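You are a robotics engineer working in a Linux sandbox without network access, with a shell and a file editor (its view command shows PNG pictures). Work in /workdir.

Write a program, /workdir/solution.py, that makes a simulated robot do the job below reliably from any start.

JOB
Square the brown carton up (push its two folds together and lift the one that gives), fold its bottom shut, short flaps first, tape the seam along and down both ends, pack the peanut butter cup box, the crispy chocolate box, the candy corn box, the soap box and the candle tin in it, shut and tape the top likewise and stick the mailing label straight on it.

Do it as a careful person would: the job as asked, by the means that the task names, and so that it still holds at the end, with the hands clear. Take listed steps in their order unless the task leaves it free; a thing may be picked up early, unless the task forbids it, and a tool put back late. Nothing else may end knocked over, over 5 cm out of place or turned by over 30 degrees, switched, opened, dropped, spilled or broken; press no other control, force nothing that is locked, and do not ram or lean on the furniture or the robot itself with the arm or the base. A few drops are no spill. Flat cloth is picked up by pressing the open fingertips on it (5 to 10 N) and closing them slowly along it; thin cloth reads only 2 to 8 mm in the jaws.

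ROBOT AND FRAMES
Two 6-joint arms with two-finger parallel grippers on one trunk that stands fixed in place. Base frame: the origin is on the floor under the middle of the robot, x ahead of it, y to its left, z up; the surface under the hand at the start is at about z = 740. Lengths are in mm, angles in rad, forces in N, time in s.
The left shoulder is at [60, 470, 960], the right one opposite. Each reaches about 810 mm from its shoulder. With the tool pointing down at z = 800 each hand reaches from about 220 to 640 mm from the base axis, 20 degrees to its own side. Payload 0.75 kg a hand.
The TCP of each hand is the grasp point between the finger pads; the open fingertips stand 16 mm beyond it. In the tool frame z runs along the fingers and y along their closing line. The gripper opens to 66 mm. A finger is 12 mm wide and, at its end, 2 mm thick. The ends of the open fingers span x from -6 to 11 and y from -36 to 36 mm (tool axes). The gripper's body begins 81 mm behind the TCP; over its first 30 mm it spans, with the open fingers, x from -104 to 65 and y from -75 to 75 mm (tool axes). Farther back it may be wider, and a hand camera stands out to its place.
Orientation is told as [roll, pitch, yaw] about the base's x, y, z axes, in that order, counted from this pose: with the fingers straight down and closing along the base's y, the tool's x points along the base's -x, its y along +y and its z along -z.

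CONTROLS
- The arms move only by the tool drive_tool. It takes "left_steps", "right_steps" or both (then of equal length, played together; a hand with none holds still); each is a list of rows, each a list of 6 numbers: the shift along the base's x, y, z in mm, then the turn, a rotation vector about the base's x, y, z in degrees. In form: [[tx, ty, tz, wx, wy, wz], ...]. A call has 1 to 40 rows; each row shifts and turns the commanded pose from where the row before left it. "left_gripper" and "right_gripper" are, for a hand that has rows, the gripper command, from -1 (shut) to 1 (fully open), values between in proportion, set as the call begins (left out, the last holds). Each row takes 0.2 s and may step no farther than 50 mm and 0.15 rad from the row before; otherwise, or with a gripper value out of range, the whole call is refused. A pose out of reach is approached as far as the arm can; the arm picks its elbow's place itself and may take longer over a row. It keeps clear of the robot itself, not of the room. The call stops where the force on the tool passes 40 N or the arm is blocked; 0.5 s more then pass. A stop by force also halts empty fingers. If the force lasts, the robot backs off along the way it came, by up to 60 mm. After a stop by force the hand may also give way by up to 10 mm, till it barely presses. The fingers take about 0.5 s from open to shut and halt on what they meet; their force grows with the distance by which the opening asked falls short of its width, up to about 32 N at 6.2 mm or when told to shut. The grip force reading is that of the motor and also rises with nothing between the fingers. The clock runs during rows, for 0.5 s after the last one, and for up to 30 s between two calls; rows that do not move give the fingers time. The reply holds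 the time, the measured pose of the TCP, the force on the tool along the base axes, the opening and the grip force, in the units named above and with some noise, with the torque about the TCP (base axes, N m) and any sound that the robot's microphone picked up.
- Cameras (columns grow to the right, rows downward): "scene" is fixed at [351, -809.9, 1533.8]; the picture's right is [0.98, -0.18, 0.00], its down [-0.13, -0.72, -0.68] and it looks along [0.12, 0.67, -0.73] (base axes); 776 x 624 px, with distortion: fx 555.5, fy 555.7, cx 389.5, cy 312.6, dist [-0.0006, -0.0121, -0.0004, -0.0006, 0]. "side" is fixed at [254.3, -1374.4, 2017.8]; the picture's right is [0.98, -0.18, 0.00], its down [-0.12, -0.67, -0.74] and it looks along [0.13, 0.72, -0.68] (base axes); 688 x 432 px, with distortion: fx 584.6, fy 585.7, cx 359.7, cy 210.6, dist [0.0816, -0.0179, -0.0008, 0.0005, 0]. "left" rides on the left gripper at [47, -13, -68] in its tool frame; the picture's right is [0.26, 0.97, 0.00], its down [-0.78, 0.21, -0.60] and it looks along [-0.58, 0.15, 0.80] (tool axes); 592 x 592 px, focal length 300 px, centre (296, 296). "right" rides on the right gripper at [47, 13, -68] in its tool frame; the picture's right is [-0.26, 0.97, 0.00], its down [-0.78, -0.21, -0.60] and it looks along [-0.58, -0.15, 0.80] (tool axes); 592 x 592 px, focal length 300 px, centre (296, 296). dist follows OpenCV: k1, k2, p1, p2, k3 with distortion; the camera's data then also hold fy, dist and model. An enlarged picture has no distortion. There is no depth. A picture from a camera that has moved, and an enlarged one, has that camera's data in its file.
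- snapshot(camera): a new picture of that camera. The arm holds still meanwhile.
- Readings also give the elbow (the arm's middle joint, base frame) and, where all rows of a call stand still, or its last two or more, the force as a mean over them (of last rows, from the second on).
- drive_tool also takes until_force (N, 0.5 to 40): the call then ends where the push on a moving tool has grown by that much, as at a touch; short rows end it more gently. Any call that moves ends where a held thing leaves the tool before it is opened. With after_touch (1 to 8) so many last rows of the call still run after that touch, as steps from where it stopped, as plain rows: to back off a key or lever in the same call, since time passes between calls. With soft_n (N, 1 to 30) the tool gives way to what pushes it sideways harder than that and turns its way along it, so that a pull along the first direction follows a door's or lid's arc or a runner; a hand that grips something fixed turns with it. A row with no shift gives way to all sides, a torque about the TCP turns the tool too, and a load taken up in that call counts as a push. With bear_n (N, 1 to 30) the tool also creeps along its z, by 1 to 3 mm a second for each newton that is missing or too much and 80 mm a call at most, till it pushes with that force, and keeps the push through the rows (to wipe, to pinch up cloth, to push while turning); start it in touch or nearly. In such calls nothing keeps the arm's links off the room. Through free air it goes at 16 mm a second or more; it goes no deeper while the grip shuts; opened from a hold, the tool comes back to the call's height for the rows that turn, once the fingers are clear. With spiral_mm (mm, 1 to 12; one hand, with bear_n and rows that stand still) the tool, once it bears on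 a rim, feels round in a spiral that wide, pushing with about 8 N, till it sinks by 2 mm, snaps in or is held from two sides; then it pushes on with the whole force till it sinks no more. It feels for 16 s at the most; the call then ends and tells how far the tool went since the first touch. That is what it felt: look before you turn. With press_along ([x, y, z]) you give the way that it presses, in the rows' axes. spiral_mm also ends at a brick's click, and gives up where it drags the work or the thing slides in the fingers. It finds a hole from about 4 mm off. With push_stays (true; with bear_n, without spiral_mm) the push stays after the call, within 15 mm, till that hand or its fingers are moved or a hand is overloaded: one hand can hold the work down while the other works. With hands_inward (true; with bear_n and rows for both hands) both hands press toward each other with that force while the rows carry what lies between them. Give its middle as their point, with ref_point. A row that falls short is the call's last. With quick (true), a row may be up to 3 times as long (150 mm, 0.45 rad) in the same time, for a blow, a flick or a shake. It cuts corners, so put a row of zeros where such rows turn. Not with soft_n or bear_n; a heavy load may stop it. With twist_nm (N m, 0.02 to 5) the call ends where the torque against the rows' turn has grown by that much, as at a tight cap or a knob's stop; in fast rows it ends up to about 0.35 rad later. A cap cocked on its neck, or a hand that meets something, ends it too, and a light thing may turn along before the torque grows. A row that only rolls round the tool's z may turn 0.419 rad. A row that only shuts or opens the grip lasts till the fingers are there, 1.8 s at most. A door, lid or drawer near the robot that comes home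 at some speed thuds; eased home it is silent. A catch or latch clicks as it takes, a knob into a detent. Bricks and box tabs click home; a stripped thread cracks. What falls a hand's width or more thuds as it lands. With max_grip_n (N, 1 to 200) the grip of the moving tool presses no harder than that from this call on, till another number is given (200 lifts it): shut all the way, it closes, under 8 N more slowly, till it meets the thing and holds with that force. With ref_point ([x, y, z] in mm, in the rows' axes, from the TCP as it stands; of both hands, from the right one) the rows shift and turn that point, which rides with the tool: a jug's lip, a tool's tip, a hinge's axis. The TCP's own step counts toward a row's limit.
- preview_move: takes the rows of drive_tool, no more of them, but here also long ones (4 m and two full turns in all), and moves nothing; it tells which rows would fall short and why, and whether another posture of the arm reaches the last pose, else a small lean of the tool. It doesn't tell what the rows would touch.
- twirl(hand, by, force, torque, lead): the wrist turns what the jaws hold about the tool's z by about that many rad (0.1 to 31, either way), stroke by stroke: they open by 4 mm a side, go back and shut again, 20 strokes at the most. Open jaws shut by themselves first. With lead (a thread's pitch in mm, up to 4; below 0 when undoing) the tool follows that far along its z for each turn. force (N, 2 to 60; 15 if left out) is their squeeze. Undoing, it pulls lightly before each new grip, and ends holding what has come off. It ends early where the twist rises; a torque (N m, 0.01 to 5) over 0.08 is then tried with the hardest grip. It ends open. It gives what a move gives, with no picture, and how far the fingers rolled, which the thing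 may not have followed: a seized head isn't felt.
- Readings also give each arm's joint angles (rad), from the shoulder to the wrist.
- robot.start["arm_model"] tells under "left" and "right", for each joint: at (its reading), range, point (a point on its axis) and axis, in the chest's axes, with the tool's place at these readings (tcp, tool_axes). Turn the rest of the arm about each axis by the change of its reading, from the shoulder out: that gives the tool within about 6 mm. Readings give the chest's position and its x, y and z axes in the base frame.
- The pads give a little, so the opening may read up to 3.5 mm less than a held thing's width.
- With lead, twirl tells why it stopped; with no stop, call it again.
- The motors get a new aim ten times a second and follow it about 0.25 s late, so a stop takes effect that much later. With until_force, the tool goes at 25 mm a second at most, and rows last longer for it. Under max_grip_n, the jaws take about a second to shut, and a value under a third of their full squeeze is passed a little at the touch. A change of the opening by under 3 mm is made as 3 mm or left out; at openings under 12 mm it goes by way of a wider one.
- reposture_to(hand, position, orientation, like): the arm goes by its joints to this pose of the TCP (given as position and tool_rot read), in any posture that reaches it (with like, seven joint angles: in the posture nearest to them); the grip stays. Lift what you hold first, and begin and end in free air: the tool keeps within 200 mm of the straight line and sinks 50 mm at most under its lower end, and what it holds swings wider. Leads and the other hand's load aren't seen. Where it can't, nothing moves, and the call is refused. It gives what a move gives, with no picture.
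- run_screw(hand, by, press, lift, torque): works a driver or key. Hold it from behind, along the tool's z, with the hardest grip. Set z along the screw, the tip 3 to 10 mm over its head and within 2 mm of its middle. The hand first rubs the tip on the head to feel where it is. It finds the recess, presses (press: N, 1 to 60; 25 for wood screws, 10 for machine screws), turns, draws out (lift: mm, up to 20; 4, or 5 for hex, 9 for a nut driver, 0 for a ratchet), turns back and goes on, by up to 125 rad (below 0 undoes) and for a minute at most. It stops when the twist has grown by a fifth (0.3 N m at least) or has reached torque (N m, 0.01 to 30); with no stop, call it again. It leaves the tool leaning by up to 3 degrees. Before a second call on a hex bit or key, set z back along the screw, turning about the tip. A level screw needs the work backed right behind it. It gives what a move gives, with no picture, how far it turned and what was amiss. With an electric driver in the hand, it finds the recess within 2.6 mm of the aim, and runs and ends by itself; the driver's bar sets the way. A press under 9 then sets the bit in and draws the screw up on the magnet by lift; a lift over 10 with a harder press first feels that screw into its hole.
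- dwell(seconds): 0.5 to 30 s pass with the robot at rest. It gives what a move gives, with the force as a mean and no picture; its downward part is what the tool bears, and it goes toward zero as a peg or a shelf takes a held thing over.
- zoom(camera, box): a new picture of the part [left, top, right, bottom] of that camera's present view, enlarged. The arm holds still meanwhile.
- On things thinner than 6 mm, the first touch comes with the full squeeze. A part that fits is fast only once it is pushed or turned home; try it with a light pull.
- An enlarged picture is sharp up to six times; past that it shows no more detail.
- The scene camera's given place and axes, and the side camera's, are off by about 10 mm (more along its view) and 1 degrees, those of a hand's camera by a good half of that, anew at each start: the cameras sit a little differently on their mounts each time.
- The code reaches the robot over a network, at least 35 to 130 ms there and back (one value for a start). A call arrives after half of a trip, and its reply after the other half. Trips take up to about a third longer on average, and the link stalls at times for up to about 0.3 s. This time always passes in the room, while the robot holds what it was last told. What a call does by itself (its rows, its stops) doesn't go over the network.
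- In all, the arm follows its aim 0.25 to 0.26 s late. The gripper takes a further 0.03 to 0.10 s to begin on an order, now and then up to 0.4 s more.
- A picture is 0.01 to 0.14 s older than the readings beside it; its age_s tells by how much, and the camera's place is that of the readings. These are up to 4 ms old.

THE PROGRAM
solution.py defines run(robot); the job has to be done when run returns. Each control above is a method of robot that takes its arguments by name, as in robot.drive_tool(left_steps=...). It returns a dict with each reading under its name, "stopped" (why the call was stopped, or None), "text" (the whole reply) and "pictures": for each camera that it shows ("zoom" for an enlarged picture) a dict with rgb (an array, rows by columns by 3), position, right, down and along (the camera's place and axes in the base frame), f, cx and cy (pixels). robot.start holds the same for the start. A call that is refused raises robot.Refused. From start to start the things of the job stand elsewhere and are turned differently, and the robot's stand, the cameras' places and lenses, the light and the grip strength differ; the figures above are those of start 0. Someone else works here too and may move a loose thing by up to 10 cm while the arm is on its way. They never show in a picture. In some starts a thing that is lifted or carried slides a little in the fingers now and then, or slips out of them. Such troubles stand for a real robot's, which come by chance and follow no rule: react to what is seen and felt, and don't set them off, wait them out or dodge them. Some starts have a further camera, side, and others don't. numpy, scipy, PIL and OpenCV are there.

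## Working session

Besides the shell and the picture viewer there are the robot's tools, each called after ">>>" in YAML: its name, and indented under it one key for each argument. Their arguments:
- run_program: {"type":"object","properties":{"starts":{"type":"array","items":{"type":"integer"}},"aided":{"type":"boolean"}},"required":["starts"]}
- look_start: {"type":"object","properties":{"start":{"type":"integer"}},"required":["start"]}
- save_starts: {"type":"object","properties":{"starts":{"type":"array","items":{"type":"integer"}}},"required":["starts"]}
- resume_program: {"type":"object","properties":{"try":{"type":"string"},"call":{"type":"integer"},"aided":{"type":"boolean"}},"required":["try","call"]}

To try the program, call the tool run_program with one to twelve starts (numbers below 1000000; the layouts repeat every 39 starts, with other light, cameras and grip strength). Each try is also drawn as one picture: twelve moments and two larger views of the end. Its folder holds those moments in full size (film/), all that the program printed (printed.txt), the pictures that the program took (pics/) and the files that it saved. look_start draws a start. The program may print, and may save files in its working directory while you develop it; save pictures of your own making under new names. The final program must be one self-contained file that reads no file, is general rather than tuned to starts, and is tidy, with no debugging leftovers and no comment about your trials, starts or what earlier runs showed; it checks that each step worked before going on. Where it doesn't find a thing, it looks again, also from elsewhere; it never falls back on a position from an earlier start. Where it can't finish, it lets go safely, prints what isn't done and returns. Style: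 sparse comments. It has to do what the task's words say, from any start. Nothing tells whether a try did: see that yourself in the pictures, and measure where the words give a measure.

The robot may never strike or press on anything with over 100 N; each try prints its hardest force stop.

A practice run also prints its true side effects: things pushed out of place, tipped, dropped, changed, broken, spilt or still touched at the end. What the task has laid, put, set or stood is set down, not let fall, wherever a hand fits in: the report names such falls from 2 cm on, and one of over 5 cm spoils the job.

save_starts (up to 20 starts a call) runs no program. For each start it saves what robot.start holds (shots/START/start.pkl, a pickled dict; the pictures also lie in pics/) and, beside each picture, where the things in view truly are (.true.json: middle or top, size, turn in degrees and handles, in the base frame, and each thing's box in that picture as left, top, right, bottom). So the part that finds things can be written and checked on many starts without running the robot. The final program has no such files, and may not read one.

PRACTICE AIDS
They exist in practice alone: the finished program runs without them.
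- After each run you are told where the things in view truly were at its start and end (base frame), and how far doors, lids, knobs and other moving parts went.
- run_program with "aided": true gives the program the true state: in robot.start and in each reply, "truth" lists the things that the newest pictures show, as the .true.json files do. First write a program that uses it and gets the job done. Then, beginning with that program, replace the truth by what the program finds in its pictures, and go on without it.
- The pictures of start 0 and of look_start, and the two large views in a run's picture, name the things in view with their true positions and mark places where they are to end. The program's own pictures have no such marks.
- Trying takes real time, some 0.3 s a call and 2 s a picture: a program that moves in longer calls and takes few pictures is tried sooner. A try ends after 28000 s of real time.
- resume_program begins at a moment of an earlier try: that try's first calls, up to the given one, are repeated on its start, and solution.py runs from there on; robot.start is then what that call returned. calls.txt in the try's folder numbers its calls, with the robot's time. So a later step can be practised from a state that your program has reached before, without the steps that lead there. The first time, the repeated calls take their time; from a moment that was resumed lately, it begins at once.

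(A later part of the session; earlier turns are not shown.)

>>> run_program:
  starts: [67,75,68,82,57,52]
  aided: true

```text
start 67: the program ran to its end; ended at 463 s after 291 calls; force stops 0; side effects: none; picture: runs/105_start67/film.png
truly, at the start (base frame, mm): brown carton middle [382.0, 215.0, 742.0], turned -97.0 degrees; peanut butter cup box middle [345.0, 499.0, 760.0], turned 164.0 degrees; brown carton inside top [338.0, 220.0, 828.0], turned -97.0 degrees; crispy chocolate box middle [370.0, 588.0, 759.0], turned 166.0 degrees; candy corn box middle [475.0, 462.0, 761.0], turned 161.0 degrees; soap box middle [495.0, 553.0, 761.0], turned 164.0 degrees; candle tin middle [575.0, 491.0, 764.0], turned 74.0 degrees; mailing label middle [435.0, -316.0, 821.0], turned -88.0 degrees; brown carton back wall middle [362.0, 46.0, 752.0], turned to 178.0 degrees (shut 90.0, open 0.0); brown carton back bottom flap middle [269.0, 57.0, 752.0], turned to 0.0 degrees (shut 90.0, open 0.0); brown carton back top flap middle [455.0, 35.0, 752.0], turned to 0.0 degrees (shut 90.0, open 0.0); brown carton right top flap middle [447.0, 1.0, 745.0], turned to -0.0 degrees (shut 90.0, open 0.0); black tape gun middle [422.0, -174.0, 775.0], turned 2.0 degrees; brown carton left bottom flap middle [297.0, 261.0, 749.0], turned to 0.0 degrees (shut 90.0, open 0.0); brown carton front bottom flap middle [289.0, 226.0, 742.0], turned to 0.0 degrees (shut 90.0, open 0.0); treat board middle [449.0, 516.0, 743.0], turned 74.0 degrees
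truly, at the end (base frame, mm): brown carton middle [516.0, 223.0, 742.0], turned -97.0 degrees; peanut butter cup box middle [346.0, 504.0, 760.0], turned 167.0 degrees; brown carton inside top [472.0, 228.0, 828.0], turned -97.0 degrees; crispy chocolate box middle [367.0, 594.0, 759.0], turned 169.0 degrees; candy corn box middle [475.0, 480.0, 761.0], turned 166.0 degrees; soap box middle [494.0, 564.0, 761.0], turned 167.0 degrees; candle tin middle [576.0, 504.0, 764.0], turned 76.0 degrees; mailing label middle [435.0, -316.0, 821.0], turned -88.0 degrees; brown carton left bottom flap middle [431.0, 268.0, 749.0], turned to -0.0 degrees (shut 90.0, open 0.0); brown carton back wall middle [496.0, 54.0, 752.0], turned to 178.0 degrees (shut 90.0, open 0.0); black tape gun middle [422.0, -174.0, 775.0], turned 2.0 degrees; brown carton front bottom flap middle [423.0, 234.0, 742.0], turned to 0.3 degrees (shut 90.0, open 0.0); brown carton back bottom flap middle [403.0, 65.0, 752.0], turned to -0.1 degrees (shut 90.0, open 0.0); brown carton left wall middle [520.0, 257.0, 749.0], turned to 2.0 degrees (shut 90.0, open 0.0); brown carton right top flap middle [581.0, 8.0, 745.0], turned to 0.1 degrees (shut 90.0, open 0.0); brown carton back top flap middle [589.0, 43.0, 751.0], turned to 0.3 degrees (shut 90.0, open 0.0)
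truly, parts that move: brown carton back wall turns from 90 (shut) to 0 (open) degrees: 178 at the start, 177.7 to 178 on the way, 178 at the end; brown carton back bottom flap turns from 90 (shut) to 0 (open) degrees: 0 at the start, -0.3 to 0 on the way, -0.1 at the end; brown carton back top flap turns from 90 (shut) to 0 (open) degrees: 0 at the start, 0 to 0.3 on the way, 0.3 at the end; brown carton right top flap turns from 90 (shut) to 0 (open) degrees: -0 at the start, -0 to 0.3 on the way, 0.1 at the end; brown carton left bottom flap turns from 90 (shut) to 0 (open) degrees: 0 at the start, 0 to 0.3 on the way, -0 at the end; brown carton front bottom flap turns from 90 (shut) to 0 (open) degrees: 0 at the start, 0 to 0.4 on the way, 0.3 at the end; brown carton left wall turns from 90 (shut) to 0 (open) degrees: 2 at the start, 2 to 2.3 on the way, 2 at the end; brown carton left top flap turns from 90 (shut) to 0 (open) degrees: 0 at the start, 0 to 0.3 on the way, 0.2 at the end
Trying to square the carton up: stopped in row 11 (right hand): the arm was blocked (hand on something outside); the commanded pose is now the measured one
Trying to square the carton up: stopped in row 11 (right hand): the arm was blocked (hand on something outside); the commanded pose is now the measured one
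Trying to square the carton up: stopped in row 11 (right hand): the arm was blocked; the commanded pose is now the measured one
Trying to square the carton up: a finger has slipped over its fold
Trying to square the carton up: stopped in row 11 (right hand): the arm was blocked; the commanded pose is now the measured one
Trying to square the carton up: stopped in row 11 (right hand): the arm was blocked; the commanded pose is now the measured one
Trying to square the carton up: a finger has slipped over its fold

start 75: the program ran to its end; ended at 1248 s after 638 calls; force stops 0; side effects: none; picture: runs/105_start75/film.png
truly, at the start (base frame, mm): brown carton middle [389.0, 225.0, 742.0], turned -90.0 degrees; peanut butter cup box middle [385.0, 532.0, 760.0], turned 166.0 degrees; brown carton inside top [344.0, 225.0, 828.0], turned -90.0 degrees; crispy chocolate box middle [407.0, 622.0, 759.0], turned 168.0 degrees; candy corn box middle [516.0, 500.0, 761.0], turned 163.0 degrees; soap box middle [534.0, 591.0, 761.0], turned 166.0 degrees; candle tin middle [615.0, 532.0, 764.0], turned 76.0 degrees; mailing label middle [414.0, -319.0, 821.0], turned -90.0 degrees; brown carton back bottom flap middle [295.0, 55.0, 752.0], turned to 0.0 degrees (shut 90.0, open 0.0); brown carton back wall middle [389.0, 55.0, 752.0], turned to 178.0 degrees (shut 90.0, open 0.0); brown carton back top flap middle [483.0, 55.0, 752.0], turned to 0.0 degrees (shut 90.0, open 0.0); brown carton front bottom flap middle [295.0, 225.0, 742.0], turned to 0.0 degrees (shut 90.0, open 0.0); black tape gun middle [407.0, -177.0, 775.0], turned 0.0 degrees; brown carton left bottom flap middle [299.0, 260.0, 749.0], turned to 0.0 degrees (shut 90.0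, open 0.0); brown carton left wall middle [389.0, 260.0, 749.0], turned to 2.0 degrees (shut 90.0, open 0.0); brown carton front top flap middle [483.0, 225.0, 742.0], turned to 0.0 degrees (shut 90.0, open 0.0)
truly, at the end (base frame, mm): brown carton middle [358.0, 113.0, 792.0], turned -25.0 degrees; peanut butter cup box middle [283.0, 15.0, 761.0], turned 156.0 degrees; crispy chocolate box middle [306.0, 84.0, 760.0], turned 155.0 degrees; candy corn box middle [301.0, 87.0, 788.0], turned 155.0 degrees; soap box middle [251.0, 30.0, 792.0], turned 155.0 degrees; candle tin middle [318.0, 2.0, 790.0], turned 45.0 degrees; mailing label middle [312.0, -6.0, 846.0], turned 65.0 degrees; brown carton back top flap middle [307.0, -7.0, 843.0], turned to 90.2 degrees (shut 90.0, open 0.0); brown carton front top flap middle [340.0, 74.0, 843.0], turned to 90.2 degrees (shut 90.0, open 0.0); brown carton left top flap middle [253.0, 68.0, 839.0], turned to 89.9 degrees (shut 90.0, open 0.0); brown carton right top flap middle [394.0, -1.0, 838.0], turned to 91.3 degrees (shut 90.0, open 0.0); brown carton back wall middle [289.0, -46.0, 792.0], turned to 91.8 degrees (shut 90.0, open 0.0); brown carton left wall middle [213.0, 85.0, 792.0], turned to 88.2 degrees (shut 90.0, open 0.0); black tape gun middle [411.0, -177.0, 775.0], turned 0.0 degrees; brown carton right wall middle [434.0, -19.0, 792.0], turned to 88.2 degrees (shut 90.0, open 0.0); brown carton left bottom flap middle [253.0, 68.0, 745.0], turned to 89.7 degrees (shut 90.0, open 0.0)
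truly, parts that move: brown carton back bottom flap turns from 90 (shut) to 0 (open) degrees: 0 at the start, 0 to 90.5 on the way, 90 at the end; brown carton back wall turns from 90 (shut) to 0 (open) degrees: 178 at the start, 45 to 178 on the way, 91.8 at the end; brown carton back top flap turns from 90 (shut) to 0 (open) degrees: 0 at the start, -1.1 to 90.3 on the way, 90.2 at the end; brown carton front bottom flap turns from 90 (shut) to 0 (open) degrees: 0 at the start, 0 to 90.5 on the way, 90 at the end; brown carton left bottom flap turns from 90 (shut) to 0 (open) degrees: 0 at the start, -3.1 to 154.7 on the way, 89.7 at the end; brown carton left wall turns from 90 (shut) to 0 (open) degrees: 2 at the start, 2 to 135 on the way, 88.2 at the end; brown carton front top flap turns from 90 (shut) to 0 (open) degrees: 0 at the start, -0.1 to 90.3 on the way, 90.2 at the end; brown carton left top flap turns from 90 (shut) to 0 (open) degrees: 0 at the start, -0.3 to 103.4 on the way, 89.9 at the end
Trying to square the carton up: stopped in row 11 (right hand): the arm was blocked; the commanded pose is now the measured one
Trying to square the carton up: stopped in row 11 (right hand): the arm was blocked (hand on something outside); the commanded pose is now the measured one
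Trying to square the carton up: the fold does not give
Trying to square the carton up: a finger has slipped over its fold
Trying to square the carton up: stopped in row 11 (right hand): the arm was blocked; the commanded pose is now the measured one
The label is 0.3 degrees off straight.

start 68: the program ran to its end; ended at 957 s after 467 calls; force stops 1, the hardest at 40 N; side effects: parcel gun is still touched; picture: runs/105_start68/film.png
truly, at the start (base frame, mm): brown carton middle [439.0, 75.0, 742.0], turned -90.0 degrees; peanut butter cup box middle [607.0, 418.0, 760.0], turned 16.0 degrees; brown carton inside top [394.0, 75.0, 828.0], turned -90.0 degrees; crispy chocolate box middle [632.0, 328.0, 759.0], turned 18.0 degrees; candy corn box middle [477.0, 382.0, 761.0], turned 13.0 degrees; soap box middle [507.0, 294.0, 761.0], turned 16.0 degrees; candle tin middle [407.0, 305.0, 764.0], turned -74.0 degrees; mailing label middle [464.0, -469.0, 821.0], turned -90.0 degrees; brown carton back bottom flap middle [345.0, -95.0, 752.0], turned to 0.0 degrees (shut 90.0, open 0.0); brown carton back wall middle [439.0, -95.0, 752.0], turned to 178.0 degrees (shut 90.0, open 0.0); brown carton front bottom flap middle [345.0, 75.0, 742.0], turned to 0.0 degrees (shut 90.0, open 0.0); brown carton left bottom flap middle [349.0, 110.0, 749.0], turned to 0.0 degrees (shut 90.0, open 0.0); brown carton back top flap middle [533.0, -95.0, 752.0], turned to 0.0 degrees (shut 90.0, open 0.0); brown carton left wall middle [439.0, 110.0, 749.0], turned to 2.0 degrees (shut 90.0, open 0.0); treat board middle [528.0, 349.0, 743.0], turned -74.0 degrees; brown carton front top flap middle [533.0, 75.0, 742.0], turned to 0.0 degrees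 (shut 90.0, open 0.0)
truly, at the end (base frame, mm): brown carton middle [623.0, -47.0, 792.0], turned -20.0 degrees; peanut butter cup box middle [554.0, -151.0, 761.0], turned -20.0 degrees; brown carton inside top [593.0, -128.0, 748.0], turned -20.0 degrees; crispy chocolate box middle [573.0, -78.0, 760.0], turned -21.0 degrees; candy corn box middle [572.0, -79.0, 788.0], turned -19.0 degrees; soap box middle [522.0, -138.0, 792.0], turned -20.0 degrees; candle tin middle [589.0, -160.0, 791.0], turned -63.0 degrees; mailing label middle [464.0, -469.0, 821.0], turned -90.0 degrees; black tape gun middle [464.0, -328.0, 923.0], turned -7.0 degrees; brown carton left wall middle [482.0, -87.0, 792.0], turned to 87.9 degrees (shut 90.0, open 0.0); brown carton left top flap middle [523.0, -101.0, 839.0], turned to 90.0 degrees (shut 90.0, open 0.0); tool board middle [459.0, -395.0, 743.0], turned -90.0 degrees; brown carton left bottom flap middle [523.0, -101.0, 745.0], turned to 89.7 degrees (shut 90.0, open 0.0); label feeder middle [490.0, -469.0, 783.0], turned -90.0 degrees; brown carton front top flap middle [608.0, -88.0, 843.0], turned to 90.2 degrees (shut 90.0, open 0.0); brown carton back wall middle [569.0, -212.0, 792.0], turned to 92.1 degrees (shut 90.0, open 0.0)
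truly, parts that move: brown carton back bottom flap turns from 90 (shut) to 0 (open) degrees: 0 at the start, 0 to 90.4 on the way, 90 at the end; brown carton back wall turns from 90 (shut) to 0 (open) degrees: 178 at the start, 45 to 178 on the way, 92.1 at the end; brown carton front bottom flap turns from 90 (shut) to 0 (open) degrees: 0 at the start, 0 to 90.5 on the way, 90 at the end; brown carton left bottom flap turns from 90 (shut) to 0 (open) degrees: 0 at the start, -0.3 to 155.9 on the way, 89.7 at the end; brown carton back top flap turns from 90 (shut) to 0 (open) degrees: 0 at the start, -0.7 to 90.3 on the way, 90.2 at the end; brown carton left wall turns from 90 (shut) to 0 (open) degrees: 2 at the start, 2 to 135 on the way, 87.9 at the end; brown carton front top flap turns from 90 (shut) to 0 (open) degrees: 0 at the start, 0 to 90.3 on the way, 90.2 at the end; brown carton right wall turns from 90 (shut) to 0 (open) degrees: 2 at the start, 2 to 92.5 on the way, 87.9 at the end
Trying to square the carton up: stopped in row 22 (left hand): the force on the tool passed its limit at 40 N (the readings are from after the stop); the commanded pose is now the measured one
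Trying to tape the top: the roller has left its track
Trying to tape the top: the tape gun is not to be seen
Trying to tape the top: the tape gun is not to be seen
Trying to tape the top: the tape gun is not to be seen
Trying to tape the top: the tape gun is not to be seen
Trying to tape the top: the tape gun is not to be seen
Trying to tape the top: the tape gun is not to be seen

start 82: the program ran to its end; ended at 1325 s after 614 calls; force stops 0; side effects: none; picture: runs/105_start82/film.png
truly, at the start (base frame, mm): brown carton middle [389.0, 125.0, 742.0], turned -90.0 degrees; peanut butter cup box middle [398.0, 327.0, 760.0], turned 178.0 degrees; brown carton inside top [344.0, 125.0, 828.0], turned -90.0 degrees; crispy chocolate box middle [400.0, 420.0, 759.0], turned -180.0 degrees; candy corn box middle [533.0, 323.0, 761.0], turned 175.0 degrees; soap box middle [530.0, 416.0, 761.0], turned 178.0 degrees; candle tin middle [622.0, 376.0, 764.0], turned 88.0 degrees; mailing label middle [414.0, -419.0, 821.0], turned -90.0 degrees; brown carton back bottom flap middle [295.0, -45.0, 752.0], turned to 0.0 degrees (shut 90.0, open 0.0); brown carton right bottom flap middle [299.0, -80.0, 745.0], turned to -0.0 degrees (shut 90.0, open 0.0); brown carton front bottom flap middle [295.0, 125.0, 742.0], turned to 0.0 degrees (shut 90.0, open 0.0); brown carton back wall middle [389.0, -45.0, 752.0], turned to 178.0 degrees (shut 90.0, open 0.0); brown carton left bottom flap middle [299.0, 160.0, 749.0], turned to 0.0 degrees (shut 90.0, open 0.0); brown carton right wall middle [389.0, -80.0, 745.0], turned to 2.0 degrees (shut 90.0, open 0.0); brown carton left wall middle [389.0, 160.0, 749.0], turned to 2.0 degrees (shut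 90.0, open 0.0); brown carton back top flap middle [483.0, -45.0, 752.0], turned to 0.0 degrees (shut 90.0, open 0.0)
truly, at the end (base frame, mm): brown carton middle [428.0, 51.0, 792.0], turned -35.0 degrees; peanut butter cup box middle [339.0, -36.0, 761.0], turned 148.0 degrees; brown carton inside top [378.0, -21.0, 748.0], turned -35.0 degrees; crispy chocolate box middle [370.0, 33.0, 760.0], turned 146.0 degrees; candy corn box middle [369.0, 33.0, 788.0], turned 146.0 degrees; soap box middle [310.0, -18.0, 792.0], turned 146.0 degrees; candle tin middle [370.0, -53.0, 791.0], turned 65.0 degrees; mailing label middle [361.0, -58.0, 845.0], turned 56.0 degrees; brown carton left top flap middle [317.0, 23.0, 839.0], turned to 89.9 degrees (shut 90.0, open 0.0); brown carton back top flap middle [359.0, -60.0, 843.0], turned to 90.2 degrees (shut 90.0, open 0.0); brown carton front top flap middle [403.0, 15.0, 843.0], turned to 90.2 degrees (shut 90.0, open 0.0); brown carton right top flap middle [445.0, -69.0, 836.0], turned to 94.6 degrees (shut 90.0, open 0.0); brown carton back wall middle [334.0, -96.0, 792.0], turned to 92.2 degrees (shut 90.0, open 0.0); brown carton left wall middle [281.0, 46.0, 792.0], turned to 87.8 degrees (shut 90.0, open 0.0); black tape gun middle [422.0, -284.0, 775.0], turned -3.0 degrees; brown carton right wall middle [481.0, -92.0, 792.0], turned to 87.8 degrees (shut 90.0, open 0.0)
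truly, parts that move: brown carton back bottom flap turns from 90 (shut) to 0 (open) degrees: 0 at the start, 0 to 90.5 on the way, 90 at the end; brown carton right bottom flap turns from 90 (shut) to 0 (open) degrees: -0 at the start, -0 to 156.9 on the way, 91.4 at the end; brown carton front bottom flap turns from 90 (shut) to 0 (open) degrees: 0 at the start, 0 to 90.5 on the way, 90 at the end; brown carton back wall turns from 90 (shut) to 0 (open) degrees: 178 at the start, 45 to 178 on the way, 92.2 at the end; brown carton left bottom flap turns from 90 (shut) to 0 (open) degrees: 0 at the start, -0.2 to 155 on the way, 89.7 at the end; brown carton right wall turns from 90 (shut) to 0 (open) degrees: 2 at the start, 2 to 135 on the way, 87.8 at the end; brown carton left wall turns from 90 (shut) to 0 (open) degrees: 2 at the start, 2 to 135 on the way, 87.8 at the end; brown carton back top flap turns from 90 (shut) to 0 (open) degrees: 0 at the start, 0 to 90.3 on the way, 90.2 at the end
Trying to tape the top: the roller has left its track
Trying to tape the top: the roller has left its track
The label is 0.2 degrees off straight.

start 57: the program ran to its end; ended at 1285 s after 677 calls; force stops 6, the hardest at 48 N; side effects: none; picture: runs/105_start57/film.png
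truly, at the start (base frame, mm): brown carton middle [407.0, 74.0, 742.0], turned -82.0 degrees; peanut butter cup box middle [523.0, 291.0, 760.0], turned 177.0 degrees; brown carton inside top [363.0, 67.0, 828.0], turned -82.0 degrees; crispy chocolate box middle [528.0, 384.0, 759.0], turned 179.0 degrees; candy corn box middle [658.0, 284.0, 761.0], turned 174.0 degrees; soap box middle [658.0, 377.0, 761.0], turned 177.0 degrees; candle tin middle [749.0, 335.0, 764.0], turned 87.0 degrees; mailing label middle [466.0, -459.0, 821.0], turned -85.0 degrees; brown carton back bottom flap middle [338.0, -108.0, 752.0], turned to 0.0 degrees (shut 90.0, open 0.0); brown carton back wall middle [431.0, -95.0, 752.0], turned to 178.0 degrees (shut 90.0, open 0.0); brown carton front bottom flap middle [314.0, 61.0, 742.0], turned to 0.0 degrees (shut 90.0, open 0.0); brown carton right bottom flap middle [347.0, -142.0, 745.0], turned to -0.0 degrees (shut 90.0, open 0.0); brown carton left bottom flap middle [313.0, 96.0, 749.0], turned to 0.0 degrees (shut 90.0, open 0.0); brown carton right wall middle [436.0, -130.0, 745.0], turned to 2.0 degrees (shut 90.0, open 0.0); brown carton left wall middle [402.0, 108.0, 749.0], turned to 2.0 degrees (shut 90.0, open 0.0); brown carton back top flap middle [524.0, -81.0, 752.0], turned to 0.0 degrees (shut 90.0, open 0.0)
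truly, at the end (base frame, mm): brown carton middle [443.0, 43.0, 792.0], turned -37.0 degrees; peanut butter cup box middle [351.0, -47.0, 760.0], turned 148.0 degrees; brown carton inside top [391.0, -27.0, 748.0], turned -37.0 degrees; crispy chocolate box middle [382.0, 24.0, 760.0], turned 144.0 degrees; candy corn box middle [383.0, 27.0, 788.0], turned 145.0 degrees; soap box middle [323.0, -14.0, 792.0], turned 142.0 degrees; candle tin middle [380.0, -57.0, 791.0], turned 61.0 degrees; mailing label middle [469.0, -458.0, 821.0], turned -85.0 degrees; brown carton left top flap middle [331.0, 20.0, 839.0], turned to 90.0 degrees (shut 90.0, open 0.0); brown carton back top flap middle [370.0, -65.0, 843.0], turned to 90.2 degrees (shut 90.0, open 0.0); brown carton front top flap middle [417.0, 8.0, 843.0], turned to 90.3 degrees (shut 90.0, open 0.0); brown carton right top flap middle [455.0, -77.0, 837.0], turned to 92.9 degrees (shut 90.0, open 0.0); brown carton back wall middle [344.0, -100.0, 792.0], turned to 92.2 degrees (shut 90.0, open 0.0); brown carton left wall middle [296.0, 45.0, 792.0], turned to 87.8 degrees (shut 90.0, open 0.0); brown carton right wall middle [491.0, -102.0, 792.0], turned to 87.8 degrees (shut 90.0, open 0.0); brown carton left bottom flap middle [331.0, 20.0, 745.0], turned to 89.7 degrees (shut 90.0, open 0.0)
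truly, parts that move: brown carton back bottom flap turns from 90 (shut) to 0 (open) degrees: 0 at the start, 0 to 90.4 on the way, 90 at the end; brown carton back wall turns from 90 (shut) to 0 (open) degrees: 178 at the start, 45 to 178 on the way, 92.2 at the end; brown carton front bottom flap turns from 90 (shut) to 0 (open) degrees: 0 at the start, 0 to 90.4 on the way, 90 at the end; brown carton right bottom flap turns from 90 (shut) to 0 (open) degrees: -0 at the start, -0.1 to 155.1 on the way, 90.1 at the end; brown carton left bottom flap turns from 90 (shut) to 0 (open) degrees: 0 at the start, -0.5 to 155.7 on the way, 89.7 at the end; brown carton right wall turns from 90 (shut) to 0 (open) degrees: 2 at the start, 2 to 135 on the way, 87.8 at the end; brown carton left wall turns from 90 (shut) to 0 (open) degrees: 2 at the start, 2 to 135 on the way, 87.8 at the end; brown carton back top flap turns from 90 (shut) to 0 (open) degrees: 0 at the start, 0 to 90.3 on the way, 90.2 at the end
Trying to pack the candle tin: the left hand cannot reach [756. 332. 817.]
Trying to pack the candle tin: the left hand cannot reach [755. 333. 817.]
Trying to tape the top: stopped in row 15 (right hand): the held thing left the tool; the commanded pose is now the measured one
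Trying to tape the top: stopped in row 2 (right hand): the force on the tool passed its limit at 46 N (the readings are from after the stop); the commanded pose is now the measured one
Trying to tape the top: stopped in row 2 (right hand): the force on the tool passed its limit at 46 N (the readings are from after the stop); the commanded pose is now the measured one
Trying to tape the top: stopped in row 2 (right hand): the force on the tool passed its limit at 48 N (the readings are from after the stop); the commanded pose is now the measured one
Trying to tape the top: stopped in row 1 (right hand): the force on the tool passed its limit at 40 N (the readings are from after the stop); the commanded pose is now the measured one
Trying to tape the top: the handle of the tape gun is not in the hand
Trying to tape the top: the roller has left its track

start 52: the program ran to its end; ended at 1062 s after 517 calls; force stops 0; side effects: none; picture: runs/105_start52/film.png
truly, at the start (base frame, mm): brown carton middle [471.0, 28.0, 742.0], turned -100.0 degrees; peanut butter cup box middle [692.0, 447.0, 760.0], turned 12.0 degrees; brown carton inside top [427.0, 36.0, 829.0], turned -100.0 degrees; crispy chocolate box middle [711.0, 356.0, 759.0], turned 14.0 degrees; candy corn box middle [560.0, 419.0, 761.0], turned 9.0 degrees; soap box middle [584.0, 329.0, 761.0], turned 12.0 degrees; candle tin middle [485.0, 347.0, 764.0], turned -78.0 degrees; mailing label middle [476.0, -486.0, 821.0], turned -82.0 degrees; brown carton back bottom flap middle [351.0, -124.0, 752.0], turned to 0.0 degrees (shut 90.0, open 0.0); brown carton right bottom flap middle [349.0, -159.0, 745.0], turned to -0.0 degrees (shut 90.0, open 0.0); brown carton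 back wall middle [443.0, -139.0, 752.0], turned to 178.0 degrees (shut 90.0, open 0.0); brown carton right wall middle [437.0, -174.0, 745.0], turned to 2.0 degrees (shut 90.0, open 0.0); brown carton front bottom flap middle [379.0, 44.0, 742.0], turned to 0.0 degrees (shut 90.0, open 0.0); brown carton left bottom flap middle [388.0, 78.0, 749.0], turned to 0.0 degrees (shut 90.0, open 0.0); brown carton left wall middle [477.0, 63.0, 749.0], turned to 2.0 degrees (shut 90.0, open 0.0); brown carton back top flap middle [536.0, -155.0, 752.0], turned to -0.1 degrees (shut 90.0, open 0.0)
truly, at the end (base frame, mm): brown carton middle [441.0, 51.0, 792.0], turned -36.0 degrees; peanut butter cup box middle [348.0, -35.0, 761.0], turned -33.0 degrees; brown carton inside top [391.0, -19.0, 748.0], turned -36.0 degrees; crispy chocolate box middle [384.0, 29.0, 760.0], turned -35.0 degrees; candy corn box middle [379.0, 35.0, 788.0], turned -34.0 degrees; soap box middle [322.0, -11.0, 792.0], turned -34.0 degrees; mailing label middle [375.0, -59.0, 845.0], turned 54.0 degrees; brown carton left top flap middle [330.0, 26.0, 839.0], turned to 89.9 degrees (shut 90.0, open 0.0); brown carton back top flap middle [370.0, -59.0, 843.0], turned to 90.2 degrees (shut 90.0, open 0.0); brown carton front top flap middle [416.0, 16.0, 843.0], turned to 90.2 degrees (shut 90.0, open 0.0); brown carton right top flap middle [456.0, -69.0, 836.0], turned to 94.2 degrees (shut 90.0, open 0.0); brown carton back wall middle [345.0, -94.0, 792.0], turned to 92.2 degrees (shut 90.0, open 0.0); brown carton left wall middle [294.0, 50.0, 792.0], turned to 87.8 degrees (shut 90.0, open 0.0); brown carton right wall middle [492.0, -93.0, 792.0], turned to 87.8 degrees (shut 90.0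, open 0.0); brown carton left bottom flap middle [330.0, 26.0, 745.0], turned to 89.7 degrees (shut 90.0, open 0.0); black tape gun middle [455.0, -311.0, 775.0], turned -24.0 degrees
truly, parts that move: brown carton back bottom flap turns from 90 (shut) to 0 (open) degrees: 0 at the start, 0 to 90.5 on the way, 90 at the end; brown carton right bottom flap turns from 90 (shut) to 0 (open) degrees: -0 at the start, -1.1 to 156.9 on the way, 91.5 at the end; brown carton back wall turns from 90 (shut) to 0 (open) degrees: 178 at the start, 45 to 178 on the way, 92.2 at the end; brown carton right wall turns from 90 (shut) to 0 (open) degrees: 2 at the start, 2 to 135 on the way, 87.8 at the end; brown carton front bottom flap turns from 90 (shut) to 0 (open) degrees: 0 at the start, 0 to 90.5 on the way, 90 at the end; brown carton left bottom flap turns from 90 (shut) to 0 (open) degrees: 0 at the start, -0.7 to 156.7 on the way, 89.7 at the end; brown carton left wall turns from 90 (shut) to 0 (open) degrees: 2 at the start, 2 to 135 on the way, 87.8 at the end; brown carton back top flap turns from 90 (shut) to 0 (open) degrees: -0.1 at the start, -0.3 to 90.3 on the way, 90.2 at the end
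The label is 0.3 degrees off straight.
```

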